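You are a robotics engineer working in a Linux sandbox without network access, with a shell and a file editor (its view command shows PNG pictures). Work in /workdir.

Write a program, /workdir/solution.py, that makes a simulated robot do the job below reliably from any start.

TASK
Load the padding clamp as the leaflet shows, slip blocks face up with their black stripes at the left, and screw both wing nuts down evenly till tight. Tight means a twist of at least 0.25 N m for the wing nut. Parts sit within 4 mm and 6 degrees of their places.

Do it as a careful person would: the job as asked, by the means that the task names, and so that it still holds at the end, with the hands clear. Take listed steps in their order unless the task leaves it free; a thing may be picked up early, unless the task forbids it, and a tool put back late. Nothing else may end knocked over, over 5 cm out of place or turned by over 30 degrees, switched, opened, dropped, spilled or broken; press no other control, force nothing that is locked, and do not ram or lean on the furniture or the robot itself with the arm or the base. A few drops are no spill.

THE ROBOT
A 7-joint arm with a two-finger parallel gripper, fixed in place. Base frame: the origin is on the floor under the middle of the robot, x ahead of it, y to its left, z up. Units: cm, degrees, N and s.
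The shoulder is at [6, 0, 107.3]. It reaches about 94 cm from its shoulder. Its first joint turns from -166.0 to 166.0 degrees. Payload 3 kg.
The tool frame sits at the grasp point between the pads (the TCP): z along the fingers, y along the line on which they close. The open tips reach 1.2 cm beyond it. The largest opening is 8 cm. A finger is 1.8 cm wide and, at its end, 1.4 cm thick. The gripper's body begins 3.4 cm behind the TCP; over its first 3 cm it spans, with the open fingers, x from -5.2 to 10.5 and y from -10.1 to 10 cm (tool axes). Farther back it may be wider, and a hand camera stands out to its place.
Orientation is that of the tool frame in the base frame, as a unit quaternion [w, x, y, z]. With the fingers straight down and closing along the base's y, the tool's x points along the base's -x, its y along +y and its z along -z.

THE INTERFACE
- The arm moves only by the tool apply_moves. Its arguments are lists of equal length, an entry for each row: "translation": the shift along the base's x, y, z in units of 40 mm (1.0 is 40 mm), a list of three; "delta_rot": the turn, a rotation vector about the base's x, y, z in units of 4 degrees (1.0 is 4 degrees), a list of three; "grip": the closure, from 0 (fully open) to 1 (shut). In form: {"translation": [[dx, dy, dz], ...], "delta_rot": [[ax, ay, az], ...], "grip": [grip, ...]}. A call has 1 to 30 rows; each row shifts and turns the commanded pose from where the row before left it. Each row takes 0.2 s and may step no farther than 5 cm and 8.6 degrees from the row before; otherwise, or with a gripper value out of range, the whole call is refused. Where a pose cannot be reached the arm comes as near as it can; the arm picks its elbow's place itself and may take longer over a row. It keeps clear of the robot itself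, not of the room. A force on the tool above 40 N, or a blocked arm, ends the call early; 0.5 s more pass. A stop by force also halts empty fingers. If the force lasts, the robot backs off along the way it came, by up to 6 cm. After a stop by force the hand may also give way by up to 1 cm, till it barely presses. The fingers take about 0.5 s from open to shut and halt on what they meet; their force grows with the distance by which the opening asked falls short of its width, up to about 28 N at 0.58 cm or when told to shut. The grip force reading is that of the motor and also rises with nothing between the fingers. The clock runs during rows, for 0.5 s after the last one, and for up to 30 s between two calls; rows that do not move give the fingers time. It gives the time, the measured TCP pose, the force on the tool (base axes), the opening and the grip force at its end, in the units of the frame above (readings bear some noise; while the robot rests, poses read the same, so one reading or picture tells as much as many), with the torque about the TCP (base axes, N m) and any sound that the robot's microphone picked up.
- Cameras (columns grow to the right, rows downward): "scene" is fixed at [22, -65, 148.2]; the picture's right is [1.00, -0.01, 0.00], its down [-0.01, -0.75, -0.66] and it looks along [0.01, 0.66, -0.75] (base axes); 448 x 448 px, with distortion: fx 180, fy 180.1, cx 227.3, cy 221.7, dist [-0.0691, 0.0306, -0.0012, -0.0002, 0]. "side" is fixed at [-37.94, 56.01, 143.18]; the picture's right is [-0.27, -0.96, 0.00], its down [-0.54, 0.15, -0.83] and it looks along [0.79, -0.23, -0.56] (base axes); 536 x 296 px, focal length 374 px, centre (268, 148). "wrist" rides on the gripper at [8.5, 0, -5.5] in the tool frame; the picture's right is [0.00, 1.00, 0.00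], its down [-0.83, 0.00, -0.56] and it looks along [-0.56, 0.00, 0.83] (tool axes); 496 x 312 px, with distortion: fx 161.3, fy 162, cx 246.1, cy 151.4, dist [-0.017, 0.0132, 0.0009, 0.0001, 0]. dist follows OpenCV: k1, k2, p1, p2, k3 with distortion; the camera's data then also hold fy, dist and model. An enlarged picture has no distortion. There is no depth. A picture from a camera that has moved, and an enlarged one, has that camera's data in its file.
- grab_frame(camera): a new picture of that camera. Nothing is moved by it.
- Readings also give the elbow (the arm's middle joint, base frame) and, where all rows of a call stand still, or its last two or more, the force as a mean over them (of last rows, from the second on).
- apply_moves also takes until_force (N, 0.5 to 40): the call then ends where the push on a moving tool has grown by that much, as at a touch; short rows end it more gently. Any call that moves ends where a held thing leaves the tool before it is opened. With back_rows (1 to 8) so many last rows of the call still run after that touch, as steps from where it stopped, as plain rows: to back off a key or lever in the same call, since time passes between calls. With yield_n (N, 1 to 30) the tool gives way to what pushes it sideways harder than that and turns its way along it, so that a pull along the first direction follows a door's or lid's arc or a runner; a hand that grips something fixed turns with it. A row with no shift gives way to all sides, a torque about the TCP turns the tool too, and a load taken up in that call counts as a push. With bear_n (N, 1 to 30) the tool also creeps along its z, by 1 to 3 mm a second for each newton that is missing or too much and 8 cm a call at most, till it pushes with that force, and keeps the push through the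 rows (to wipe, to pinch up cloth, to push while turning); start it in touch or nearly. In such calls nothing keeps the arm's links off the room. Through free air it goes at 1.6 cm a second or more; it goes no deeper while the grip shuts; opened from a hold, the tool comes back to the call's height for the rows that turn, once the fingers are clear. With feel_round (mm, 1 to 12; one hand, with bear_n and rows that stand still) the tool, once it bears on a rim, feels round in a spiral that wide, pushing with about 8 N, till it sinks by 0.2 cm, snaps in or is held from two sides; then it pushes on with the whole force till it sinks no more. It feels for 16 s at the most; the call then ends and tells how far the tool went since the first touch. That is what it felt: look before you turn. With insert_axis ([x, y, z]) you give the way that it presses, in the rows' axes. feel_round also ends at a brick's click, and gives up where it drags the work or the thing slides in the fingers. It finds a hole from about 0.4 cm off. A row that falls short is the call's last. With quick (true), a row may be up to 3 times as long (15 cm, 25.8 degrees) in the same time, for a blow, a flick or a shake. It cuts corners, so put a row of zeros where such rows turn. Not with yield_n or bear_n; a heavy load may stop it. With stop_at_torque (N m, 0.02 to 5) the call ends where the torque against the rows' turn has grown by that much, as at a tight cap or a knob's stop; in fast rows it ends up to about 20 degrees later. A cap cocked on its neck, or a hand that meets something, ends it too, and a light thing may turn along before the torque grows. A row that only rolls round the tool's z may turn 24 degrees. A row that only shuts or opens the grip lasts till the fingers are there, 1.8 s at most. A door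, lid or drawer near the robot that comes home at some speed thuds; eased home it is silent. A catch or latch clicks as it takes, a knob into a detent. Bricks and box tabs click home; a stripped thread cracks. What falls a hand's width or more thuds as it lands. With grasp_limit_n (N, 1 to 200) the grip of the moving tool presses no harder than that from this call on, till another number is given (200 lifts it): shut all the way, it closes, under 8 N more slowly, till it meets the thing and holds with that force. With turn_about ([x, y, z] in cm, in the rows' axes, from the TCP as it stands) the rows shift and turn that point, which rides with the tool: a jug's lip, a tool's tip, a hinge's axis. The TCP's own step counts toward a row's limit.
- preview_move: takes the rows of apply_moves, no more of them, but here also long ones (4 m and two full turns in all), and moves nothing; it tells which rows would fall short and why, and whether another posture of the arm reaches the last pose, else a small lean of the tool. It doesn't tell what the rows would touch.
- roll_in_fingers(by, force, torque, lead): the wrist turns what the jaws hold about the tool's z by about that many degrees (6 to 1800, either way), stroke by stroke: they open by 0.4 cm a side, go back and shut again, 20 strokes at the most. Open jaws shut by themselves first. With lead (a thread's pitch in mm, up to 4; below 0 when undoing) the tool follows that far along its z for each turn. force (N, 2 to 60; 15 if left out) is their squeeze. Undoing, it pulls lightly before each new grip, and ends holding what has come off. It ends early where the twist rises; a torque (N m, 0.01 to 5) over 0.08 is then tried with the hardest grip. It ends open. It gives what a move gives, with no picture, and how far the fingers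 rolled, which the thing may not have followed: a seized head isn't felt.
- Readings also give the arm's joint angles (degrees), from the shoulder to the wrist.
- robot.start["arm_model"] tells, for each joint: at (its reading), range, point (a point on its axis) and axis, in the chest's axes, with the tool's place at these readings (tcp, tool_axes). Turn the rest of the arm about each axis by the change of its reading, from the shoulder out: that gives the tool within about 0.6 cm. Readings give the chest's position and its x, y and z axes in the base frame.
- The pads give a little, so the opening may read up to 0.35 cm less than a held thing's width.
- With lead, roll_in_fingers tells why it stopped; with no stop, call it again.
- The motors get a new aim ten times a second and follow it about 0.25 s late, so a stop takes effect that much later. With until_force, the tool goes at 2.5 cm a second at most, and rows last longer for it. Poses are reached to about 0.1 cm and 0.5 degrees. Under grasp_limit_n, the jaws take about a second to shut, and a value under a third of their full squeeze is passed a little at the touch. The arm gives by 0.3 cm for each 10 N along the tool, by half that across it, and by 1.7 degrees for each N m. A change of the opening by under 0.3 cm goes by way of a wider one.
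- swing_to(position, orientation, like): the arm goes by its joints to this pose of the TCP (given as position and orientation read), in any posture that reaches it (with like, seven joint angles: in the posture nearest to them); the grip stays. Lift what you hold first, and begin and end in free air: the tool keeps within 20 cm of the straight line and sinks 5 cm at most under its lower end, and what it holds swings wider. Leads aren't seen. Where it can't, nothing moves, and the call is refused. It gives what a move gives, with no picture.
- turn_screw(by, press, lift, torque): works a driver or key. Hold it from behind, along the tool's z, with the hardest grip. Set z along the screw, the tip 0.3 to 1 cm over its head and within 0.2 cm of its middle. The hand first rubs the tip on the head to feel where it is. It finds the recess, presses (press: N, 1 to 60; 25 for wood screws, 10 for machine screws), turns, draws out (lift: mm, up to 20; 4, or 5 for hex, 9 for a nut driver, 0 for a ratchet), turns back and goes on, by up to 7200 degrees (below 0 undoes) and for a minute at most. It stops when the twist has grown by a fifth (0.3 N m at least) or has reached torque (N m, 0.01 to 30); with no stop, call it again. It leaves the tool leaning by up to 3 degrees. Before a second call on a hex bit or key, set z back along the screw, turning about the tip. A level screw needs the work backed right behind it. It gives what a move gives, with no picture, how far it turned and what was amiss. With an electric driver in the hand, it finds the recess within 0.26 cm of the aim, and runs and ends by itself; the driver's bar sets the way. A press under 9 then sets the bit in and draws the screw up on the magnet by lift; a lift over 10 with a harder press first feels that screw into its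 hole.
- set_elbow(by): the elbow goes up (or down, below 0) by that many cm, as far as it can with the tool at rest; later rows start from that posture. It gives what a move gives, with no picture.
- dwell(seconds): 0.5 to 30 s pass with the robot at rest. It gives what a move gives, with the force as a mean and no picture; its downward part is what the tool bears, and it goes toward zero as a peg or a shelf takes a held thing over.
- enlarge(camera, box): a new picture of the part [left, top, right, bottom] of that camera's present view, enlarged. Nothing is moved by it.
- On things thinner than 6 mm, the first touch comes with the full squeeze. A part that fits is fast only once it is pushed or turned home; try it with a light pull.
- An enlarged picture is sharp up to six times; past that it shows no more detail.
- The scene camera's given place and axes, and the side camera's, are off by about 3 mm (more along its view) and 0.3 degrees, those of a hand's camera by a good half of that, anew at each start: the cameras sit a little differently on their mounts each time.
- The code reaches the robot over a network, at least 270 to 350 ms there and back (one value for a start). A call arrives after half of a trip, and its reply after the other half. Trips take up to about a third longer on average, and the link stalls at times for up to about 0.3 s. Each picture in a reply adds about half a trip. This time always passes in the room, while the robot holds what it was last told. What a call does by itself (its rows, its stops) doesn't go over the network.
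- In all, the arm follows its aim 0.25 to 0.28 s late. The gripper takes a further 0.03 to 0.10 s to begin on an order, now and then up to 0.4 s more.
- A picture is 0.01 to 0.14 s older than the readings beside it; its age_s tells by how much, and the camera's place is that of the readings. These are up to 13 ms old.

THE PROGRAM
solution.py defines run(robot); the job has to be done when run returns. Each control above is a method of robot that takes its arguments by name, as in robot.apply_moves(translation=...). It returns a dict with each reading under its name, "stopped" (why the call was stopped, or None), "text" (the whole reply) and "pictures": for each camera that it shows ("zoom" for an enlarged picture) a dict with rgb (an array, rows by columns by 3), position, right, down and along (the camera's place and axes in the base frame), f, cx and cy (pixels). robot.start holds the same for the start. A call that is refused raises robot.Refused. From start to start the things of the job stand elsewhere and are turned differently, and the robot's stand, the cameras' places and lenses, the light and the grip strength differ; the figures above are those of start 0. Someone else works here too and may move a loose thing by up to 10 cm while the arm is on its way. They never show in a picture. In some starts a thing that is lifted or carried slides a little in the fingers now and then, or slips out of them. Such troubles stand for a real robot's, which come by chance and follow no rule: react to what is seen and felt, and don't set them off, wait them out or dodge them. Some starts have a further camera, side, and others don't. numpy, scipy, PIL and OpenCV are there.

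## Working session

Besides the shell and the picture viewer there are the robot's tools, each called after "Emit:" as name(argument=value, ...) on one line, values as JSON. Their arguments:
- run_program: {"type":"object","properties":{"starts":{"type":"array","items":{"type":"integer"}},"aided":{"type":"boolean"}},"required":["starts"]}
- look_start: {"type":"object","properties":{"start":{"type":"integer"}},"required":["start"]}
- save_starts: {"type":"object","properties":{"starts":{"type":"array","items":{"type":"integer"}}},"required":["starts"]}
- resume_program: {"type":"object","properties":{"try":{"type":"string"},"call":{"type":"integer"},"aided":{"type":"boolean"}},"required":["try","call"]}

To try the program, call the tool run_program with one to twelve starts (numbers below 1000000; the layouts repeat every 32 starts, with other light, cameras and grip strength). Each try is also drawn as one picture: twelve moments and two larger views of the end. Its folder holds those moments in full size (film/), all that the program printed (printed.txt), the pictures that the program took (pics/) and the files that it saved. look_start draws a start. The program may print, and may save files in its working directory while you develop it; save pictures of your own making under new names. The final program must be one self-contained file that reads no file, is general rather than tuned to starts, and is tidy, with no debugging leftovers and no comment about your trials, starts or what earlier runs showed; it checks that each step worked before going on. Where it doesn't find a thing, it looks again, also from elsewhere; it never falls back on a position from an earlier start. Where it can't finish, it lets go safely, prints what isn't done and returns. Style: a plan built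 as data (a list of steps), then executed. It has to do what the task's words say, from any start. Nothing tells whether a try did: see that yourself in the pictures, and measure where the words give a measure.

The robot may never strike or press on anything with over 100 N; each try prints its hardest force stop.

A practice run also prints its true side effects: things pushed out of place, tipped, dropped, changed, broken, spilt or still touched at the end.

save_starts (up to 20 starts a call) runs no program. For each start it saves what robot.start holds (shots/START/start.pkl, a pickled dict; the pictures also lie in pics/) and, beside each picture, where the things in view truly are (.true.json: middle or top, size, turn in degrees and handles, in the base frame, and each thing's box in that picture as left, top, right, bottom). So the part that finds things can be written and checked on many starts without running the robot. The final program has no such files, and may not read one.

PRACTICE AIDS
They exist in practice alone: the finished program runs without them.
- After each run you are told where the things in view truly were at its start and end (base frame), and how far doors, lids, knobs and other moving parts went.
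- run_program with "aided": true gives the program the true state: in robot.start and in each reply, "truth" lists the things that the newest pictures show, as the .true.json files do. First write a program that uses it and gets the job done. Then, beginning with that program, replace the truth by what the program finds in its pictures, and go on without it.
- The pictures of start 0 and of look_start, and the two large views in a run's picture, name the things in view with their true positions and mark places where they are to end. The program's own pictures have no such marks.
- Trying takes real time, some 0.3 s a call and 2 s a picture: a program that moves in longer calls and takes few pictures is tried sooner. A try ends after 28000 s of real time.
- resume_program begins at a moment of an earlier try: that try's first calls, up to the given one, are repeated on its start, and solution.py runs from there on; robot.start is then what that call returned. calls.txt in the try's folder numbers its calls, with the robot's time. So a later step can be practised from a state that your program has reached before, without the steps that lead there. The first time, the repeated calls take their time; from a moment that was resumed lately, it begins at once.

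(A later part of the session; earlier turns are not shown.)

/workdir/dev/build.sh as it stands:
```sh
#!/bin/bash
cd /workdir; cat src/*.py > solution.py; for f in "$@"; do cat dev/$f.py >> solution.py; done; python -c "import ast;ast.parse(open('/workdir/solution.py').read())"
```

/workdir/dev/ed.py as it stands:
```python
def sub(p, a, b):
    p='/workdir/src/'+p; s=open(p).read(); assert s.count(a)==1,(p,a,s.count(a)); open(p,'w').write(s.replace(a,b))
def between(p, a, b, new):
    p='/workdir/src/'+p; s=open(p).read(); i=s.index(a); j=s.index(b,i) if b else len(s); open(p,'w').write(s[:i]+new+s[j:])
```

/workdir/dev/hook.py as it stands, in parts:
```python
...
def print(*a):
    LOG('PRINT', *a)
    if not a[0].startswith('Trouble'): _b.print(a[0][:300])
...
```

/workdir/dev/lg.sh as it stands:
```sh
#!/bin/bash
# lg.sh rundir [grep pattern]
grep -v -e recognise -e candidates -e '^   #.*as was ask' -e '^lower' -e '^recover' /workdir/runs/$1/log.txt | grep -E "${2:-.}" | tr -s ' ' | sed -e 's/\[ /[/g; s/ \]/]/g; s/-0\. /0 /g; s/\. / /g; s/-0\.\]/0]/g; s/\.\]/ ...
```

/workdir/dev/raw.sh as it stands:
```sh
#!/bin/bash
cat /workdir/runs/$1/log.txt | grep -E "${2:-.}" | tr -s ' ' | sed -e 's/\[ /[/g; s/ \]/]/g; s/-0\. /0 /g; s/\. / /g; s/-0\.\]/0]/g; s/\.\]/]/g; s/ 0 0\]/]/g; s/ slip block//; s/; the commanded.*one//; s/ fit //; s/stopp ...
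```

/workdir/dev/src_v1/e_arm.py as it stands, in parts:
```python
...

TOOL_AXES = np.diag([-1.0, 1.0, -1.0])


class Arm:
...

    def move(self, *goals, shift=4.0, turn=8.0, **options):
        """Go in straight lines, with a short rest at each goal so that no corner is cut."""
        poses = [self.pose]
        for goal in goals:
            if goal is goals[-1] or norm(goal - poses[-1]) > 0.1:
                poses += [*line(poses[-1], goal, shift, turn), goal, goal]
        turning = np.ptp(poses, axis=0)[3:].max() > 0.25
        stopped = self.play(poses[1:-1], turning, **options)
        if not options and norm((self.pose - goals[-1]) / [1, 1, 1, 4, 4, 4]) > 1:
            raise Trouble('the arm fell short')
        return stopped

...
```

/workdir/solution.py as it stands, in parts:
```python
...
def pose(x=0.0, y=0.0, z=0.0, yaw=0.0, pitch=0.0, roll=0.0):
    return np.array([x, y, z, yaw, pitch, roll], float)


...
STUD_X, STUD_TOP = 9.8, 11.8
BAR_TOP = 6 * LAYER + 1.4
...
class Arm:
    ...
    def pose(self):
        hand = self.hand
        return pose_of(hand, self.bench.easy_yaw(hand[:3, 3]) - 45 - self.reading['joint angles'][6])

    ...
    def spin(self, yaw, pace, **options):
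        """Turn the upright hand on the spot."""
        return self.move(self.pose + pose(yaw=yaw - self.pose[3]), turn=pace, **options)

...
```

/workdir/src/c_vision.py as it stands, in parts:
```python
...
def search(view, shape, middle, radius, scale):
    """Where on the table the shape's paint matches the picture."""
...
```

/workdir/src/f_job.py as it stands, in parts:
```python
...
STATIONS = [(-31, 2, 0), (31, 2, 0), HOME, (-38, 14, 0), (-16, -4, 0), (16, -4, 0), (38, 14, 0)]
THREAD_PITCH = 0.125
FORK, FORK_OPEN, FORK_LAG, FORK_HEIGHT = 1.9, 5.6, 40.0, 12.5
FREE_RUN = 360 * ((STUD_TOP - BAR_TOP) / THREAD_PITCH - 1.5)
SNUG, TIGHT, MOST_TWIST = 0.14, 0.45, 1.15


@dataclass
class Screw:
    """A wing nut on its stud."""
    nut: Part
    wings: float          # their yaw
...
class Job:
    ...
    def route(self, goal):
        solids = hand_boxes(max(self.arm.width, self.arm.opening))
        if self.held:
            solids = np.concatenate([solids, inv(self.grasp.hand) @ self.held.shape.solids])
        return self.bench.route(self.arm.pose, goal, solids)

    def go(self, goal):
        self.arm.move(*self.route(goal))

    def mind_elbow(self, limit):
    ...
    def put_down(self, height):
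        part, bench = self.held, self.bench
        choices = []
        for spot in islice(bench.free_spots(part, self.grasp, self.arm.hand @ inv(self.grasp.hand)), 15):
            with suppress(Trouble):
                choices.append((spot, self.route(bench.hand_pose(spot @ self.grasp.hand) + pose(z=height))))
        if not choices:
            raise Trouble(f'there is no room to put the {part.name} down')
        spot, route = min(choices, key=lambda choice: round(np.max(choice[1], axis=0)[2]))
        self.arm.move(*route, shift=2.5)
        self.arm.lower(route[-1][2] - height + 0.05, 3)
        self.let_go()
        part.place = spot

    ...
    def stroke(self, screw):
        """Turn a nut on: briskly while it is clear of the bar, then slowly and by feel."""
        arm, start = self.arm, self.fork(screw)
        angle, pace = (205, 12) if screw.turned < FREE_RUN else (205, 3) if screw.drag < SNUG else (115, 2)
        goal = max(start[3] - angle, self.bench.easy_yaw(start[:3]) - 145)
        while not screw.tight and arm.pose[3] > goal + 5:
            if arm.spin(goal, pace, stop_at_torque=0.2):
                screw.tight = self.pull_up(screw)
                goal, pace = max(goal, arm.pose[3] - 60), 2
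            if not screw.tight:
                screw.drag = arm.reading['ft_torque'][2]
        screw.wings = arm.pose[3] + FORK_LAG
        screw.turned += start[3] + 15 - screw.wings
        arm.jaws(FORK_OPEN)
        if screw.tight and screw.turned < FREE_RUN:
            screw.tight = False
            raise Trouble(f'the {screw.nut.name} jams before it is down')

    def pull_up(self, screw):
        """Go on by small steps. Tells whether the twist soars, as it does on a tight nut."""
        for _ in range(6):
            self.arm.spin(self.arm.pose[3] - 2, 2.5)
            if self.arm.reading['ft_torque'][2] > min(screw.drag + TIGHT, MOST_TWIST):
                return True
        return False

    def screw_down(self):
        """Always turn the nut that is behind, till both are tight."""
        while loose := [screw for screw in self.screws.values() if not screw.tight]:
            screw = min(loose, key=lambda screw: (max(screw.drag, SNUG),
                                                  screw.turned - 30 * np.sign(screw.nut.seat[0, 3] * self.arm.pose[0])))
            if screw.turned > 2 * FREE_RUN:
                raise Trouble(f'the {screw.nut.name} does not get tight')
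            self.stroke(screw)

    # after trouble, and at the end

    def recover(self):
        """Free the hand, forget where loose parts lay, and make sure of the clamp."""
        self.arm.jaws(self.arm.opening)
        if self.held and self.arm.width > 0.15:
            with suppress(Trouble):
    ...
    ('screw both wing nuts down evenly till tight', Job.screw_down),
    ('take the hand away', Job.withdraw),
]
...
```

```bash
cd /workdir; dev/raw.sh 042_start81 '^   #4[0-9]'; for d in runs/04[12]_*; do n=$(grep -c gauge_hold $d/log.txt); m=$(grep -c '^insert' $d/log.txt); [ $n != $m ] && echo $d $n $m; done; dev/lg.sh 042_start81 | awk '/G left wing/{p=1} p' | head -7; python - <<'EOF'
import re,glob,numpy as np
E={}
for f in glob.glob('/workdir/runs/04[12]_*/log.txt')+glob.glob('/workdir/runs/039_*/log.txt'):
    L=open(f).read().split('\n')
    for i,l in enumerate(L):
        if l.startswith('insert #'):
            for m in L[i+1:i+3]:
                x=re.search(r'check_seat/confirm v\d+ (\w+).* q (\S+) \[(.*?)\]',m)
                if x: v=[float(t) for t in x[3].split()]; E.setdefault(x[1],[]).append(v[:2]+[(v[3]+90)%180-90])
for k,v in E.items(): v=np.array(v); print(k,len(v),v.mean(0).round(2),v.std(0).round(2),abs(v).max(0))
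EOF
```

```text
 #47  17: the force on the tool changed by as much as was ask [2.8, -0.2, -0.5]
 #426  15: the torque grew by the amount asked; the commanded [-1.0, 0.0, 0.0]
 #433  16: the torque grew by the amount asked; the commanded [-0.9, 0.0, 0.4]
 #440  10: the torque grew by the amount asked; the commanded [0.9, -0.2, 0.5]
 #449  15: the torque grew by the amount asked; the commanded [-3.3, -0.7, 1.1]
runs/041_start67 7 6
runs/041_start71 8 6
runs/041_start79 8 1
runs/041_start90 8 1
runs/042_start122 9 6
runs/042_start81 8 6
runs/042_start82 7 6
runs/042_start86 9 6
runs/042_start91 8 6
G left wing nut [-0.01 -2.78 2.01 -15 45 5] w1.8 c4.7 False
hover v65 wing nut q 0.81 [-29.09 19.59 0 105.65] d [-0.01 0.08 0 179.86] 
pick #247 t555 [-31.89 18.82 2.05 270.52 44.95 5.1] w 0.34 j3 6.9 ([0.2, -0.9, 0.8], 43.0)
put_down #252 t566 [-30.97 6.04 7.99 270.52 44.95 5.1] w 7.96 j3 -2.1 ([0.4, 0.6, 0.5], 0.2)
G left wing nut [0 0 1.4 90] w4.1 c0.4 True
hover v66 wing nut q 0.28 [-30.76 6.88 0 -45.43] d [0.01 0.11 0 29.2] 
hover v66 nut q 0.31 [-30.73 6.68 0 -54] d [0.22 0.08 0 20.63] 
yellow 36 [-0.    0.04  0.03] [0.06 0.06 0.15] [0.13 0.16 0.48]
pink 34 [ 0.01  0.03 -0.02] [0.07 0.07 0.12] [0.16 0.16 0.26]
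white 34 [ 0.01  0.01 -0.02] [0.08 0.09 0.14] [0.17 0.2  0.26]
green 34 [ 0.01  0.04 -0.05] [0.06 0.06 0.19] [0.11 0.17 0.54]
pressing 34 [-0.01  0.   -0.06] [0.06 0.06 0.21] [0.12 0.14 0.49]
clamp 33 [-0.02  0.02 -0.  ] [0.09 0.05 0.16] [0.26 0.14 0.64]
```

```bash
cd /workdir; cat > dev/snag.py <<'EOF'
import re,glob,sys
for f in sorted(glob.glob('/workdir/runs/%s_*/log.txt'%sys.argv[1])):
    L=open(f).read().split('\n'); G=''
    for i,l in enumerate(L):
        if l.startswith('pick #'): G=re.search(r'\[(.*?)\]',l)[1].split()[4]
        if 'gauge_hold v' in l and i+3<len(L) and L[i+2].startswith('   #') and ('gauge_hold v' in L[i+3] or L[i+3].startswith('! insert')):
            print(f.split('/')[3][9:],'p'+G,re.sub(r'\s+',' ',re.search(r'v\d+ (\w+).* (q \S+ \[.*?\])',l).expand(r'\1 \2')),re.search(r'#\d+',L[i+2])[0],re.search(r'row \d+',L[i+2])[0],L[i+2][L[i+2].rindex('['):])
EOF
python dev/snag.py '0{39,41,42}' ; python dev/snag.py 039; python dev/snag.py '04[12]'
```

```text
64 p11.72 white q 0.94 [-0.03 -0.11 13.62 -0.2 -0.12 0.57] #83 row 11 [-2.5, -3.2, -0.7]
65 p19.84 yellow q 0.94 [ 0.11 0.2 13.43 -0.45 0.37 1.04] #48 row 12 [2.6, -1.2, -1.2]
68 p12.02 clamp q 0.78 [-0.14 0.25 14.07 -0.27 2.54 -0.36] #145 row 9 [0.4, 0.6, -0.4]
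69 p11.87 clamp q 0.63 [ 0.74 -0.07 13.48 -0.05 -0.41 0.14] #197 row 4 [-0.9, 0.4, 0.1]
69 p11.87 clamp q 0.78 [ 1.16 -0.09 13.47 -0.07 -0.2 -0.16] #204 row 4 [0.4, 0.7, 0.8]
69 p11.87 clamp q 0.79 [ 0.04 0.05 13.46 -0.16 0.13 -0.19] #211 row 4 [-0.8, -1.0, 1.4]
69 p11.87 clamp q 0.78 [ 0.02 -0.06 13.38 -0.15 -0.1 -0.23] #218 row 4 [-0.3, -0.2, 0.5]
76 p11.73 clamp q 0.84 [ 0.29 -0.01 14.46 1.19 3.72 0.47] #240 row 10 [-2.3, -1.5, 2.8]
67 p5.98 clamp q 0.51 [-0.63 -0. 13.63 -0.36 3.71 0.16] #143 row 3 [-0.2, 0.1, 0.4]
71 p12.01 clamp q 0.93 [-0.04 -0.16 13.64 0.18 0.56 0.09] #162 row 9 [-3.4, 0.1, 1.6]
71 p12.01 clamp q 0.90 [ 0.25 -0.07 13.86 -0.3 -4.57 -0.02] #169 row 10 [0.2, 0.4, 0.6]
122 p12.01 white q 0.89 [ 0.1 0.15 13.62 0.34 -0.37 0.71] #152 row 7 [3.0, 2.7, -1.0]
122 p12.17 green q 0.88 [ 0.04 -0.07 13.03 -0.26 0.08 0.88] #179 row 11 [-0.9, -0.2, -1.0]
122 p0.19 pressing q 0.74 [-1.09 -0.14 13.29 -0.25 2.44 0.04] #218 row 5 [-0.8, -0.5, 0.1]
81 p20.11 yellow q 0.94 [-0.03 0.03 13.39 -0.24 0.14 0.45] #47 row 17 [2.8, -0.2, -0.5]
82 p12.09 clamp q 0.90 [-0.14 -0.13 14.42 0.83 4.59 0.47] #153 row 10 [-0.8, -2.0, 1.9]
86 p11.95 pressing q 0.73 [ 0.18 -0.03 13.78 -0.47 -2.29 0.37] #127 row 8 [-0.8, 0.9, 0.6]
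86 p11.95 pressing q 0.76 [ 0.19 0.02 13.23 -0.44 -3.3 -0.15] #134 row 8 [0.0, -0.8, 0.1]
86 p11.95 pressing q 0.69 [ 0.46 0.07 13.57 0.18 1.18 -0.11] #141 row 8 [-0.4, -0.5, 1.5]
91 p11.83 clamp q 0.69 [ 0.11 -0.09 14.04 179.87 -1.5 -0.36] #193 row 9 [-0.2, 0.0, -0.6]
91 p11.83 clamp q 0.70 [ -0.03 0.23 14.18 -179.91 5.89 -0.06] #200 row 9 [0.3, -0.8, 2.0]
```

```bash
cd /workdir; cat > dev/slip.py <<'EOF'
import re,glob,sys
for f in sorted(glob.glob('/workdir/runs/%s_*/log.txt'%sys.argv[1])):
    L=open(f).read().split('\n')
    H=[(i,re.search(r'hover/confirm v\d+ (\w+).* q (\S+) \[(.*?)\]',l) or re.search(r'pick/confirm v\d+ (\w+).* q (\S+) \[(.*?)\]',l)) for i,l in enumerate(L)]; H=[(i,m) for i,m in H if m]
    s=lambda m: m[1]+' '+','.join('%.0f'%float(m[3].split()[k]) for k in (0,1,3))
    for i,l in enumerate(L):
        if l.startswith('! ') and 'left the tool' in l:
            a=[m for j,m in H if j<i]; b=[m for j,m in H if j>i]
            if a: print(f.split('/')[3],l.split()[1],re.search(r'row \d+',l)[0],s(a[-1]),'->',s(b[0]) if b else None)
EOF
python dev/slip.py '0[234]?'
```

```text
026_start1 insert row 7 yellow -22,0,30 -> yellow -22,0,30
026_start1 stroke row 3 wing -27,6,-89 -> None
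026_start1 stroke row 3 wing -27,6,-89 -> None
026_start1 stroke row 3 wing -27,6,-89 -> None
026_start1 stroke row 3 wing -27,6,-89 -> None
026_start1 stroke row 3 wing -27,6,-89 -> None
031_start30 insert row 7 white 29,-9,6 -> white 29,-9,7
031_start30 insert row 8 pressing 30,13,140 -> pressing 30,13,149
031_start35 insert row 10 green 22,-2,179 -> green 22,-2,179
031_start7 put_down row 9 yellow -21,2,-2 -> yellow -22,2,-1
039_start69 insert row 8 white 26,-9,-7 -> white 25,-9,-6
039_start74 insert row 10 clamp 22,-10,177 -> None
039_start76 insert row 7 pink -22,-11,7 -> pink -34,-12,-174
039_start77 insert row 8 clamp 22,-11,1 -> clamp 23,-11,1
041_start106 insert row 8 yellow -26,-1,7 -> yellow -26,-1,8
041_start84 insert row 7 pressing 31,9,176 -> pressing 31,9,175
042_start111 insert row 8 pressing 34,10,175 -> pressing 34,10,174
042_start111 put_down row 11 clamp 3,-10,-2 -> clamp 7,-10,177
042_start122 insert row 7 pink -24,-6,-4 -> pink -24,-6,-3
042_start91 insert row 8 yellow -23,-3,-16 -> yellow -22,-3,-14
```

```bash
cd /workdir/dev && cat > e.py <<'EOF'
from ed import *
sub('f_job.py', '''        self.arm.move(*self.route(goal))
''', '''        self.arm.move(*self.route(goal), shift=LADEN_STEP if self.held else FREE_STEP)
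''')
sub('f_job.py', 'self.arm.move(*route, shift=2.5)', 'self.arm.move(*route, shift=LADEN_STEP)')
sub('e_arm.py', '''TOOL_AXES = np.diag([-1.0, 1.0, -1.0])
''', '''TOOL_AXES = np.diag([-1.0, 1.0, -1.0])
FREE_STEP, LADEN_STEP = 4.0, 2.5
''')
sub('e_arm.py', 'shift=4.0, turn=8.0', 'shift=FREE_STEP, turn=8.0')
sub('f_job.py', '''briskly while it is clear of the bar, then slowly and by feel."""''', '''by half a turn while it is clear of the bar, then by a slow quarter turn."""''')
sub('f_job.py', '(205, 12) if screw.turned < FREE_RUN else (205, 3) if screw.drag < SNUG else (115, 2)', '(205, 12) if screw.turned < FREE_RUN else (115, 2)')
sub('f_job.py', '''            self.stroke(screw)

''', '''            self.stroke(screw)

    def retighten(self):
        for screw in self.screws.values():
            screw.tight = False
        self.screw_down()

''')
sub('f_job.py', '''    ('take the hand away',''', '''    ('try both wing nuts once more', Job.retighten),
    ('take the hand away',''')
between('f_job.py', 'THREAD_PITCH = 0.125', '''

@dataclass
class Screw''', '''THREAD_PITCH = 0.125
FREE_RUN = 360 * ((STUD_TOP - BAR_TOP) / THREAD_PITCH - 1.5)   # the turn in which a nut is clear of the bar
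FORK, FORK_OPEN = 1.9, 5.6    # the opening that drives the wings, and the one that passes them
FORK_HEIGHT = 12.5
FORK_LAG = 40.0               # by how much the wings trail the hand that drives them
SNUG = 0.14                   # the twist, in N m, of a nut that bears on the bar
TIGHT, MOST_TWIST = 0.45, 1.15   # the twist asked for on top of a nut's drag, and the most in all
''')
EOF
python e.py; cd ..; dev/build.sh; awk 'length>120{print FILENAME": "FNR": "length}' solution.py; python -m pyflakes solution.py 2>&1 | head; python - <<'EOF'
import ast,re
s=open('/workdir/solution.py').read(); t=ast.parse(s)
names=set()
for n in ast.walk(t):
    if isinstance(n,(ast.FunctionDef,ast.ClassDef)): names.add(n.name)
    if isinstance(n,ast.Name) and isinstance(n.ctx,ast.Store): names.add(n.id)
    if isinstance(n,ast.alias): names.add(n.asname or n.name)
print([n for n in names if len(re.findall(r'\b%s\b'%n,s))<2])
for f in ast.walk(t):
    if isinstance(f,ast.FunctionDef):
        st={n.id for n in ast.walk(f) if isinstance(n,ast.Name) and isinstance(n.ctx,ast.Store)}|{a.arg for a in f.args.args}; ld={n.id for n in ast.walk(f) if isinstance(n,ast.Name) and isinstance(n.ctx,ast.Load)}
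        if st-ld-{'_'}: print(f.name,st-ld-{'_'})
EOF
sed -n '/def stroke/,/def screw_down/p' solution.py
```

```text
python3.13: No module named pyflakes
['run']
    def stroke(self, screw):
        """Turn a nut on: by half a turn while it is clear of the bar, then by a slow quarter turn."""
        arm, start = self.arm, self.fork(screw)
        angle, pace = (205, 12) if screw.turned < FREE_RUN else (115, 2)
        goal = max(start[3] - angle, self.bench.easy_yaw(start[:3]) - 145)
        while not screw.tight and arm.pose[3] > goal + 5:
            if arm.spin(goal, pace, stop_at_torque=0.2):
                screw.tight = self.pull_up(screw)
                goal, pace = max(goal, arm.pose[3] - 60), 2
            if not screw.tight:
                screw.drag = arm.reading['ft_torque'][2]
        screw.wings = arm.pose[3] + FORK_LAG
        screw.turned += start[3] + 15 - screw.wings
        arm.jaws(FORK_OPEN)
        if screw.tight and screw.turned < FREE_RUN:
            screw.tight = False
            raise Trouble(f'the {screw.nut.name} jams before it is down')

    def pull_up(self, screw):
        """Go on by small steps. Tells whether the twist soars, as it does on a tight nut."""
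        for _ in range(6):
            self.arm.spin(self.arm.pose[3] - 2, 2.5)
            if self.arm.reading['ft_torque'][2] > min(screw.drag + TIGHT, MOST_TWIST):
                return True
        return False

    def screw_down(self):
```

```bash
cd /workdir/dev && cat > e.py <<'EOF'
from ed import *
between('f_job.py', '        while not screw.tight and arm.pose[3] > goal + 5:', '        screw.wings = arm.pose[3] + FORK_LAG', '''        stopped = True
        while stopped and not screw.tight and arm.pose[3] > goal + 5:
            stopped = arm.spin(goal, pace, stop_at_torque=0.2)
            screw.tight = stopped and self.pull_up(screw)
            if not screw.tight:
                screw.drag = arm.reading['ft_torque'][2]
                goal, pace = max(goal, arm.pose[3] - 60), 2
''')
EOF
python e.py; cd ..; dev/build.sh; cp -r src dev/src_v2; tail -42 solution.py; grep -n -i -E 'open\(|pickle|truth|start [0-9]|run [0-9]|debug' solution.py
```

```text
    def withdraw(self):
        self.go(viewpoint(HOME, 46))


PLAN = [
    ('find the clamp and its leaflet', Job.find_clamp),
    ('measure the clamp', Job.measure_clamp),
    ('find the parts', Job.find_parts),
    ('lay in the yellow slip block', Job.lay_in, 'yellow slip block'),
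    ('lay in the pink slip block', Job.lay_in, 'pink slip block'),
    ('lay in the white slip block', Job.lay_in, 'white slip block'),
    ('lay in the green slip block', Job.lay_in, 'green slip block'),
    ('lay on the pressing board', Job.lay_in, 'pressing board'),
    ('put the clamp bar over the studs', Job.lay_in, 'clamp bar'),
    ('start the right wing nut', Job.start_nut, 'right wing nut'),
    ('start the left wing nut', Job.start_nut, 'left wing nut'),
    ('screw both wing nuts down evenly till tight', Job.screw_down),
    ('try both wing nuts once more', Job.retighten),
    ('take the hand away', Job.withdraw),
]
ATTEMPTS = 8


def attempt(job, action, *arguments):
    for _ in range(ATTEMPTS):
        try:
            action(job, *arguments)
            return True
        except (Trouble, job.arm.robot.Refused) as trouble:
            print(f'Trouble: {trouble}')
            with suppress(Trouble, job.arm.robot.Refused):
                job.recover()
    return False


def run(robot):
    job = Job(robot)
    for index, (_, *step) in enumerate(PLAN):
        if not attempt(job, *step):
            print('Not done: ' + '; '.join(title for title, *_ in PLAN[index:]))
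            return
    print('The clamp is loaded and both wing nuts are tight.')
```

Emit:
run_program(starts=[1024,2049,3074,4099,5124,6149,7174,8199,9224,10249,11274,12299])

```text
start 1024: the program ran to its end; ended at 1042 s after 423 calls; force stops 0; side effects: none; picture: runs/047_start1024/film.png
truly, at the start (base frame, cm): yellow slip block middle [31.4, 52.1, 76.8], turned -50.0 degrees; pink slip block middle [21.8, 50.1, 76.8], turned -47.0 degrees; white slip block middle [63.9, 9.0, 76.8], turned 132.0 degrees; green slip block middle [66.6, 19.8, 76.8], turned -34.0 degrees; plywood pressing board middle [77.2, 23.0, 76.8], turned -52.0 degrees; brown clamp bar middle [37.4, 33.1, 76.7], turned -40.0 degrees; wing nut middle [35.6, 62.6, 77.0], turned 99.0 degrees; wing nut middle [24.3, 70.2, 77.0], turned 168.0 degrees; padding clamp middle [47.5, 37.6, 81.9], turned -45.0 degrees; leaflet middle [59.4, 49.5, 89.3], turned -45.0 degrees
truly, at the end (base frame, cm): yellow slip block middle [47.6, 37.7, 78.3], turned -45.0 degrees; pink slip block middle [47.5, 37.6, 79.9], turned -45.0 degrees; white slip block middle [47.6, 37.6, 81.5], turned -45.0 degrees; green slip block middle [47.6, 37.6, 83.1], turned -45.0 degrees; plywood pressing board middle [47.5, 37.8, 84.7], turned -45.0 degrees; brown clamp bar middle [47.6, 37.6, 86.2], turned -45.0 degrees; wing nut middle [40.6, 44.6, 88.0], turned 178.0 degrees; wing nut middle [54.4, 30.7, 88.0], turned -102.0 degrees; padding clamp middle [47.5, 37.6, 81.9], turned -45.0 degrees; leaflet middle [59.4, 49.5, 89.3], turned -45.0 degrees; red wrapped booklet pack middle [70.3, 63.8, 98.1], turned 135.0 degrees; red wrapped booklet pack middle [70.4, 63.9, 94.7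], turned 135.0 degrees
The clamp is loaded and both wing nuts are tight.

start 2049: the program ran to its end; ended at 1197 s after 497 calls; force stops 0; side effects: none; picture: runs/047_start2049/film.png
truly, at the start (base frame, cm): yellow slip block middle [28.4, 60.6, 76.8], turned -35.0 degrees; pink slip block middle [24.4, 50.7, 76.8], turned -33.0 degrees; white slip block middle [63.2, 14.3, 76.8], turned -65.0 degrees; green slip block middle [65.6, 25.4, 76.8], turned 138.0 degrees; plywood pressing board middle [80.3, 30.5, 76.8], turned -17.0 degrees; brown clamp bar middle [43.4, 30.9, 76.7], turned 145.0 degrees; wing nut middle [32.4, 68.1, 77.0], turned 46.0 degrees; wing nut middle [32.0, 75.9, 77.0], turned 60.0 degrees; padding clamp middle [47.5, 44.7, 81.9], turned -45.0 degrees; leaflet middle [59.4, 56.6, 89.3], turned -45.0 degrees
truly, at the end (base frame, cm): yellow slip block middle [47.6, 44.7, 78.3], turned -45.0 degrees; pink slip block middle [47.7, 44.7, 79.9], turned -45.0 degrees; white slip block middle [47.5, 44.7, 81.5], turned -45.0 degrees; green slip block middle [47.5, 44.9, 83.1], turned -45.0 degrees; plywood pressing board middle [47.5, 44.7, 84.7], turned -45.0 degrees; brown clamp bar middle [47.6, 44.8, 86.2], turned 135.0 degrees; wing nut middle [54.4, 37.7, 88.0], turned -95.0 degrees; wing nut middle [40.6, 51.6, 88.0], turned -74.0 degrees; leaflet middle [59.4, 56.6, 89.3], turned -45.0 degrees; padding clamp middle [47.5, 44.7, 81.9], turned -45.0 degrees; red wrapped booklet pack middle [70.3, 70.8, 98.1], turned 135.0 degrees; red wrapped booklet pack middle [70.4, 71.0, 94.7], turned 135.0 degrees
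Trouble: stopped in row 7: the held thing left the tool; the commanded pose is now the measured one
Trouble: the fingers met something above the pressing board
The clamp is loaded and both wing nuts are tight.

start 3074: the program ran to its end; ended at 1075 s after 448 calls; force stops 0; side effects: none; picture: runs/047_start3074/film.png
truly, at the start (base frame, cm): yellow slip block middle [33.7, 46.9, 76.8], turned -22.0 degrees; pink slip block middle [21.4, 43.3, 76.8], turned 135.0 degrees; white slip block middle [62.8, 7.5, 76.8], turned 122.0 degrees; green slip block middle [68.0, 17.1, 76.8], turned -59.0 degrees; plywood pressing board middle [77.6, 20.7, 76.8], turned -41.0 degrees; brown clamp bar middle [46.2, 25.0, 76.7], turned -53.0 degrees; wing nut middle [26.1, 61.3, 77.0], turned 24.0 degrees; wing nut middle [25.6, 69.2, 77.0], turned 87.0 degrees; padding clamp middle [51.1, 34.1, 81.9], turned -45.0 degrees; leaflet middle [60.4, 47.7, 89.3], turned -45.0 degrees
truly, at the end (base frame, cm): yellow slip block middle [51.0, 34.3, 78.3], turned -45.0 degrees; pink slip block middle [51.1, 34.2, 79.9], turned -45.0 degrees; white slip block middle [51.1, 34.0, 81.5], turned -45.0 degrees; green slip block middle [51.0, 34.1, 83.1], turned -45.0 degrees; plywood pressing board middle [51.0, 34.3, 84.7], turned -45.0 degrees; brown clamp bar middle [51.1, 34.2, 86.2], turned -45.0 degrees; wing nut middle [57.9, 27.2, 88.0], turned 71.0 degrees; wing nut middle [44.1, 41.1, 88.0], turned -132.0 degrees; leaflet middle [60.4, 47.7, 89.3], turned -45.0 degrees; padding clamp middle [51.0, 34.1, 81.9], turned -45.0 degrees; red wrapped booklet pack middle [73.9, 60.2, 98.1], turned 135.0 degrees; red wrapped booklet pack middle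 [73.9, 60.4, 94.7], turned 135.0 degrees
The clamp is loaded and both wing nuts are tight.

start 4099: the program ran to its end; ended at 1063 s after 447 calls; force stops 0; side effects: none; picture: runs/047_start4099/film.png
truly, at the start (base frame, cm): yellow slip block middle [18.2, 59.2, 76.8], turned -46.0 degrees; pink slip block middle [6.3, 56.1, 76.8], turned -79.0 degrees; white slip block middle [41.8, 19.0, 76.8], turned 122.0 degrees; green slip block middle [47.1, 27.8, 76.8], turned 134.0 degrees; plywood pressing board middle [65.9, 27.2, 76.8], turned -165.0 degrees; brown clamp bar middle [22.6, 39.4, 76.7], turned -36.0 degrees; wing nut middle [26.4, 73.0, 77.0], turned 59.0 degrees; wing nut middle [21.0, 76.0, 77.0], turned 51.0 degrees; padding clamp middle [33.4, 44.7, 81.9], turned -45.0 degrees; leaflet middle [45.3, 56.6, 89.3], turned -45.0 degrees; paste brush middle [73.5, 39.6, 76.8], turned 143.0 degrees
truly, at the end (base frame, cm): yellow slip block middle [33.4, 44.8, 78.3], turned -45.0 degrees; pink slip block middle [33.4, 44.6, 79.9], turned -45.0 degrees; white slip block middle [33.5, 44.7, 81.5], turned -45.0 degrees; green slip block middle [33.6, 44.7, 83.1], turned -45.0 degrees; plywood pressing board middle [33.4, 44.7, 84.7], turned 135.0 degrees; brown clamp bar middle [33.4, 44.5, 86.2], turned -45.0 degrees; wing nut middle [26.5, 51.6, 88.0], turned -180.0 degrees; wing nut middle [40.3, 37.7, 88.0], turned -91.0 degrees; padding clamp middle [33.4, 44.6, 81.9], turned -45.0 degrees; leaflet middle [45.3, 56.6, 89.3], turned -45.0 degrees; red wrapped booklet pack middle [56.2, 70.8, 98.1], turned 135.0 degrees; red wrapped booklet pack middle [56.2, 71.0, 94.7], turned 135.0 degrees
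The clamp is loaded and both wing nuts are tight.

start 5124: the program ran to its end; ended at 1088 s after 451 calls; force stops 0; side effects: none; picture: runs/047_start5124/film.png
truly, at the start (base frame, cm): yellow slip block middle [29.9, 48.6, 76.8], turned -38.0 degrees; pink slip block middle [23.8, 38.8, 76.8], turned -76.0 degrees; white slip block middle [58.3, 3.7, 76.8], turned -42.0 degrees; green slip block middle [66.4, 10.3, 76.8], turned -25.0 degrees; plywood pressing board middle [79.4, 14.4, 76.8], turned 128.0 degrees; brown clamp bar middle [40.5, 23.4, 76.7], turned -54.0 degrees; wing nut middle [36.8, 59.5, 77.0], turned 160.0 degrees; wing nut middle [16.3, 55.1, 77.0], turned -78.0 degrees; padding clamp middle [47.5, 30.5, 81.9], turned -45.0 degrees; leaflet middle [59.4, 42.5, 89.3], turned -45.0 degrees
truly, at the end (base frame, cm): yellow slip block middle [47.7, 30.5, 78.3], turned -45.0 degrees; pink slip block middle [47.5, 30.7, 79.9], turned -45.0 degrees; white slip block middle [47.6, 30.5, 81.5], turned -45.0 degrees; green slip block middle [47.7, 30.6, 83.1], turned -45.0 degrees; plywood pressing board middle [47.6, 30.5, 84.7], turned 135.0 degrees; brown clamp bar middle [47.6, 30.5, 86.2], turned -45.0 degrees; wing nut middle [40.6, 37.4, 88.0], turned 178.0 degrees; wing nut middle [54.5, 23.6, 88.0], turned -120.0 degrees; padding clamp middle [47.5, 30.5, 81.9], turned -45.0 degrees; leaflet middle [59.4, 42.5, 89.3], turned -45.0 degrees; red wrapped booklet pack middle [70.3, 56.7, 98.1], turned 135.0 degrees; red wrapped booklet pack middle [70.4, 56.9, 94.7], turned 135.0 degrees
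The clamp is loaded and both wing nuts are tight.

start 6149: the program ran to its end; ended at 1075 s after 456 calls; force stops 0; side effects: none; picture: runs/047_start6149/film.png
truly, at the start (base frame, cm): yellow slip block middle [35.4, 56.9, 76.8], turned -47.0 degrees; pink slip block middle [24.4, 55.0, 76.8], turned 118.0 degrees; white slip block middle [63.1, 17.0, 76.8], turned -52.0 degrees; green slip block middle [70.9, 21.3, 76.8], turned -50.0 degrees; plywood pressing board middle [81.5, 24.5, 76.8], turned 140.0 degrees; brown clamp bar middle [47.0, 31.7, 76.7], turned -49.0 degrees; wing nut middle [37.0, 66.2, 77.0], turned -34.0 degrees; wing nut middle [32.4, 76.2, 77.0], turned 75.0 degrees; padding clamp middle [51.1, 41.2, 81.9], turned -45.0 degrees; leaflet middle [63.0, 53.1, 89.3], turned -45.0 degrees
truly, at the end (base frame, cm): yellow slip block middle [51.0, 41.3, 78.3], turned -45.0 degrees; pink slip block middle [51.1, 41.3, 79.9], turned -45.0 degrees; white slip block middle [51.0, 41.0, 81.5], turned -45.0 degrees; green slip block middle [51.1, 40.9, 83.1], turned -45.0 degrees; plywood pressing board middle [51.1, 41.3, 84.7], turned 135.0 degrees; brown clamp bar middle [51.1, 41.0, 86.2], turned -45.0 degrees; wing nut middle [58.0, 34.2, 88.0], turned 79.0 degrees; wing nut middle [44.1, 48.1, 88.0], turned -78.0 degrees; padding clamp middle [51.1, 41.1, 81.9], turned -45.0 degrees; leaflet middle [63.0, 53.1, 89.3], turned -45.0 degrees; red wrapped booklet pack middle [73.9, 67.3, 98.1], turned 135.0 degrees; red wrapped booklet pack middle [73.9, 67.5, 94.7], turned 135.0 degrees
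The clamp is loaded and both wing nuts are tight.

start 7174: the program ran to its end; ended at 1042 s after 436 calls; force stops 0; side effects: none; picture: runs/047_start7174/film.png
truly, at the start (base frame, cm): yellow slip block middle [29.0, 67.5, 76.8], turned 141.0 degrees; pink slip block middle [23.9, 53.4, 76.8], turned -76.0 degrees; white slip block middle [60.9, 14.1, 76.8], turned -45.0 degrees; green slip block middle [65.7, 25.7, 76.8], turned -66.0 degrees; plywood pressing board middle [79.7, 16.1, 76.8], turned 47.0 degrees; brown clamp bar middle [46.3, 29.4, 76.7], turned 141.0 degrees; wing nut middle [42.6, 75.0, 77.0], turned -144.0 degrees; wing nut middle [29.8, 75.6, 77.0], turned -42.0 degrees; padding clamp middle [51.1, 41.2, 81.9], turned -45.0 degrees
truly, at the end (base frame, cm): yellow slip block middle [51.2, 41.2, 78.3], turned -45.0 degrees; pink slip block middle [51.0, 41.1, 79.9], turned -45.0 degrees; white slip block middle [51.0, 41.3, 81.5], turned -45.0 degrees; green slip block middle [51.0, 41.2, 83.1], turned -45.0 degrees; plywood pressing board middle [51.0, 41.3, 84.7], turned 135.0 degrees; brown clamp bar middle [51.0, 41.2, 86.2], turned 135.0 degrees; wing nut middle [44.1, 48.1, 88.0], turned -78.0 degrees; wing nut middle [58.0, 34.2, 88.0], turned -32.0 degrees; leaflet middle [61.3, 54.6, 89.3], turned -45.0 degrees; padding clamp middle [51.0, 41.2, 81.9], turned -45.0 degrees; red wrapped booklet pack middle [73.9, 67.3, 98.1], turned 135.0 degrees; red wrapped booklet pack middle [73.9, 67.5, 94.7], turned 135.0 degrees
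Trouble: the left wing nut is no longer where it was
The clamp is loaded and both wing nuts are tight.

start 8199: the program ran to its end; ended at 1069 s after 464 calls; force stops 0; side effects: none; picture: runs/047_start8199/film.png
truly, at the start (base frame, cm): yellow slip block middle [30.4, 57.3, 76.8], turned -47.0 degrees; pink slip block middle [22.2, 53.8, 76.8], turned -44.0 degrees; white slip block middle [53.8, 16.4, 76.8], turned -39.0 degrees; green slip block middle [67.8, 21.1, 76.8], turned -12.0 degrees; plywood pressing board middle [78.7, 26.6, 76.8], turned -35.0 degrees; brown clamp bar middle [28.7, 38.4, 76.7], turned -43.0 degrees; wing nut middle [36.2, 72.3, 77.0], turned -90.0 degrees; wing nut middle [24.6, 71.0, 77.0], turned -50.0 degrees; padding clamp middle [44.0, 41.2, 81.9], turned -45.0 degrees
truly, at the end (base frame, cm): yellow slip block middle [44.1, 41.3, 78.3], turned -45.0 degrees; pink slip block middle [44.0, 41.2, 79.9], turned -45.0 degrees; white slip block middle [43.8, 41.1, 81.5], turned -45.0 degrees; green slip block middle [43.9, 41.1, 83.1], turned -45.0 degrees; plywood pressing board middle [44.0, 41.1, 84.7], turned -45.0 degrees; brown clamp bar middle [44.0, 41.1, 86.2], turned -45.0 degrees; wing nut middle [37.0, 48.1, 87.9], turned -18.0 degrees; wing nut middle [50.9, 34.3, 88.0], turned -98.0 degrees; padding clamp middle [44.0, 41.2, 81.9], turned -45.0 degrees; leaflet middle [55.9, 53.1, 89.3], turned -45.0 degrees; red wrapped booklet pack middle [66.8, 67.3, 98.1], turned 135.0 degrees; red wrapped booklet pack middle [66.8, 67.5, 94.7], turned 135.0 degrees
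Trouble: the fingers met something above the pink slip block
The clamp is loaded and both wing nuts are tight.

start 9224: the program ran to its end; ended at 1163 s after 474 calls; force stops 0; side effects: none; picture: runs/047_start9224/film.png
truly, at the start (base frame, cm): yellow slip block middle [32.9, 54.7, 76.8], turned -49.0 degrees; pink slip block middle [25.8, 44.9, 76.8], turned 129.0 degrees; white slip block middle [58.5, 11.8, 76.8], turned -69.0 degrees; green slip block middle [64.5, 20.2, 76.8], turned -40.0 degrees; plywood pressing board middle [76.1, 25.5, 76.8], turned 5.0 degrees; brown clamp bar middle [44.0, 28.1, 76.7], turned -41.0 degrees; wing nut middle [38.2, 66.0, 77.0], turned 178.0 degrees; wing nut middle [23.1, 73.2, 77.0], turned 179.0 degrees; padding clamp middle [47.5, 37.6, 81.9], turned -45.0 degrees; leaflet middle [59.4, 49.5, 89.3], turned -45.0 degrees
truly, at the end (base frame, cm): yellow slip block middle [47.6, 37.6, 78.3], turned -45.0 degrees; pink slip block middle [47.6, 37.7, 79.9], turned -45.0 degrees; white slip block middle [47.6, 37.5, 81.5], turned -45.0 degrees; green slip block middle [47.7, 37.5, 83.1], turned -45.0 degrees; plywood pressing board middle [47.7, 37.6, 84.7], turned -45.0 degrees; brown clamp bar middle [47.5, 37.4, 86.2], turned -45.0 degrees; wing nut middle [40.6, 44.5, 87.9], turned -144.0 degrees; wing nut middle [54.5, 30.6, 88.0], turned 47.0 degrees; padding clamp middle [47.5, 37.6, 81.9], turned -45.0 degrees; leaflet middle [59.4, 49.5, 89.3], turned -45.0 degrees; red wrapped booklet pack middle [70.3, 63.8, 98.1], turned 135.0 degrees; red wrapped booklet pack middle [70.4, 63.9, 94.7], turned 135.0 degrees
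The clamp is loaded and both wing nuts are tight.

start 10249: the program ran to its end; ended at 1102 s after 457 calls; force stops 0; side effects: none; picture: runs/047_start10249/film.png
truly, at the start (base frame, cm): yellow slip block middle [18.0, 55.4, 76.8], turned -41.0 degrees; pink slip block middle [8.6, 50.8, 76.8], turned 158.0 degrees; white slip block middle [42.8, 14.5, 76.8], turned -48.0 degrees; green slip block middle [50.1, 21.3, 76.8], turned -50.0 degrees; plywood pressing board middle [66.0, 19.5, 76.8], turned -140.0 degrees; brown clamp bar middle [27.4, 30.0, 76.7], turned -43.0 degrees; wing nut middle [25.1, 69.5, 77.0], turned 99.0 degrees; wing nut middle [5.1, 63.1, 77.0], turned -141.0 degrees; padding clamp middle [33.4, 37.6, 81.9], turned -45.0 degrees; leaflet middle [45.3, 49.5, 89.3], turned -45.0 degrees; red wrapped booklet pack middle [56.2, 63.8, 98.1], turned 135.0 degrees; red wrapped booklet pack middle [56.2, 63.9, 94.7], turned 135.0 degrees; red wrapped booklet pack middle [56.0, 63.9, 91.3], turned 133.0 degrees; red wrapped booklet pack middle [55.8, 64.1, 87.9], turned 135.0 degrees; red wrapped booklet pack middle [55.9, 64.0, 84.5], turned 132.0 degrees; paste brush middle [73.5, 32.5, 76.8], turned 143.0 degrees
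truly, at the end (base frame, cm): yellow slip block middle [33.4, 37.7, 78.3], turned -45.0 degrees; pink slip block middle [33.4, 37.8, 79.9], turned -45.0 degrees; white slip block middle [33.4, 37.8, 81.5], turned -45.0 degrees; green slip block middle [33.4, 37.7, 83.1], turned -45.0 degrees; plywood pressing board middle [33.3, 37.5, 84.7], turned 135.0 degrees; brown clamp bar middle [33.3, 37.8, 86.2], turned -45.0 degrees; wing nut middle [26.5, 44.6, 88.0], turned -80.0 degrees; wing nut middle [40.3, 30.7, 88.0], turned -92.0 degrees; padding clamp middle [33.4, 37.6, 81.9], turned -45.0 degrees; leaflet middle [45.3, 49.5, 89.3], turned -45.0 degrees; red wrapped booklet pack middle [56.2, 63.8, 98.1], turned 135.0 degrees; red wrapped booklet pack middle [56.2, 63.9, 94.7], turned 135.0 degrees
The clamp is loaded and both wing nuts are tight.

start 11274: the program ran to its end; ended at 1145 s after 480 calls; force stops 0; side effects: none; picture: runs/047_start11274/film.png
truly, at the start (base frame, cm): yellow slip block middle [28.5, 55.4, 76.8], turned -38.0 degrees; pink slip block middle [24.1, 46.1, 76.8], turned -30.0 degrees; white slip block middle [59.5, 13.8, 76.8], turned -38.0 degrees; green slip block middle [64.7, 22.0, 76.8], turned -42.0 degrees; plywood pressing board middle [83.5, 24.4, 76.8], turned 135.0 degrees; brown clamp bar middle [42.9, 29.7, 76.7], turned -49.0 degrees; wing nut middle [29.3, 66.7, 77.0], turned -53.0 degrees; wing nut middle [18.1, 64.8, 77.0], turned 35.0 degrees; padding clamp middle [47.5, 37.6, 81.9], turned -45.0 degrees
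truly, at the end (base frame, cm): yellow slip block middle [47.4, 37.8, 78.3], turned -45.0 degrees; pink slip block middle [47.5, 37.5, 79.9], turned -45.0 degrees; white slip block middle [47.5, 37.8, 81.5], turned -45.0 degrees; green slip block middle [47.6, 37.6, 83.1], turned -45.0 degrees; plywood pressing board middle [47.5, 37.8, 84.7], turned 135.0 degrees; brown clamp bar middle [47.5, 37.6, 86.2], turned -45.0 degrees; wing nut middle [40.6, 44.6, 88.0], turned -111.0 degrees; wing nut middle [54.4, 30.7, 88.0], turned 78.0 degrees; leaflet middle [59.0, 49.2, 89.3], turned -45.0 degrees; padding clamp middle [47.5, 37.6, 81.9], turned -45.0 degrees; red wrapped booklet pack middle [70.3, 63.8, 98.1], turned 135.0 degrees; red wrapped booklet pack middle [70.4, 63.9, 94.7], turned 135.0 degrees
Trouble: the fingers met something above the pink slip block
The clamp is loaded and both wing nuts are tight.

start 12299: the program ran to its end; ended at 1072 s after 452 calls; force stops 0; side effects: none; picture: runs/047_start12299/film.png
truly, at the start (base frame, cm): yellow slip block middle [29.2, 58.3, 76.8], turned -45.0 degrees; pink slip block middle [21.5, 50.1, 76.8], turned 139.0 degrees; white slip block middle [58.2, 14.5, 76.8], turned -41.0 degrees; green slip block middle [66.3, 17.9, 76.8], turned -47.0 degrees; plywood pressing board middle [79.9, 22.1, 76.8], turned -104.0 degrees; brown clamp bar middle [41.9, 27.6, 76.7], turned -30.0 degrees; wing nut middle [37.8, 50.7, 77.0], turned 19.0 degrees; wing nut middle [38.8, 66.0, 77.0], turned -108.0 degrees; padding clamp middle [47.5, 37.6, 81.9], turned -45.0 degrees; leaflet middle [59.4, 49.5, 89.3], turned -45.0 degrees
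truly, at the end (base frame, cm): yellow slip block middle [47.6, 37.7, 78.3], turned -45.0 degrees; pink slip block middle [47.5, 37.6, 79.9], turned -45.0 degrees; white slip block middle [47.5, 37.6, 81.5], turned -45.0 degrees; green slip block middle [47.6, 37.7, 83.1], turned -45.0 degrees; plywood pressing board middle [47.5, 37.8, 84.7], turned -45.0 degrees; brown clamp bar middle [47.5, 37.7, 86.2], turned 135.0 degrees; wing nut middle [54.4, 30.7, 88.0], turned 80.0 degrees; wing nut middle [40.6, 44.5, 88.0], turned 14.0 degrees; padding clamp middle [47.5, 37.6, 81.9], turned -45.0 degrees; leaflet middle [59.4, 49.5, 89.3], turned -45.0 degrees; red wrapped booklet pack middle [70.3, 63.8, 98.1], turned 135.0 degrees; red wrapped booklet pack middle [70.4, 63.9, 94.7], turned 135.0 degrees
The clamp is loaded and both wing nuts are tight.
```

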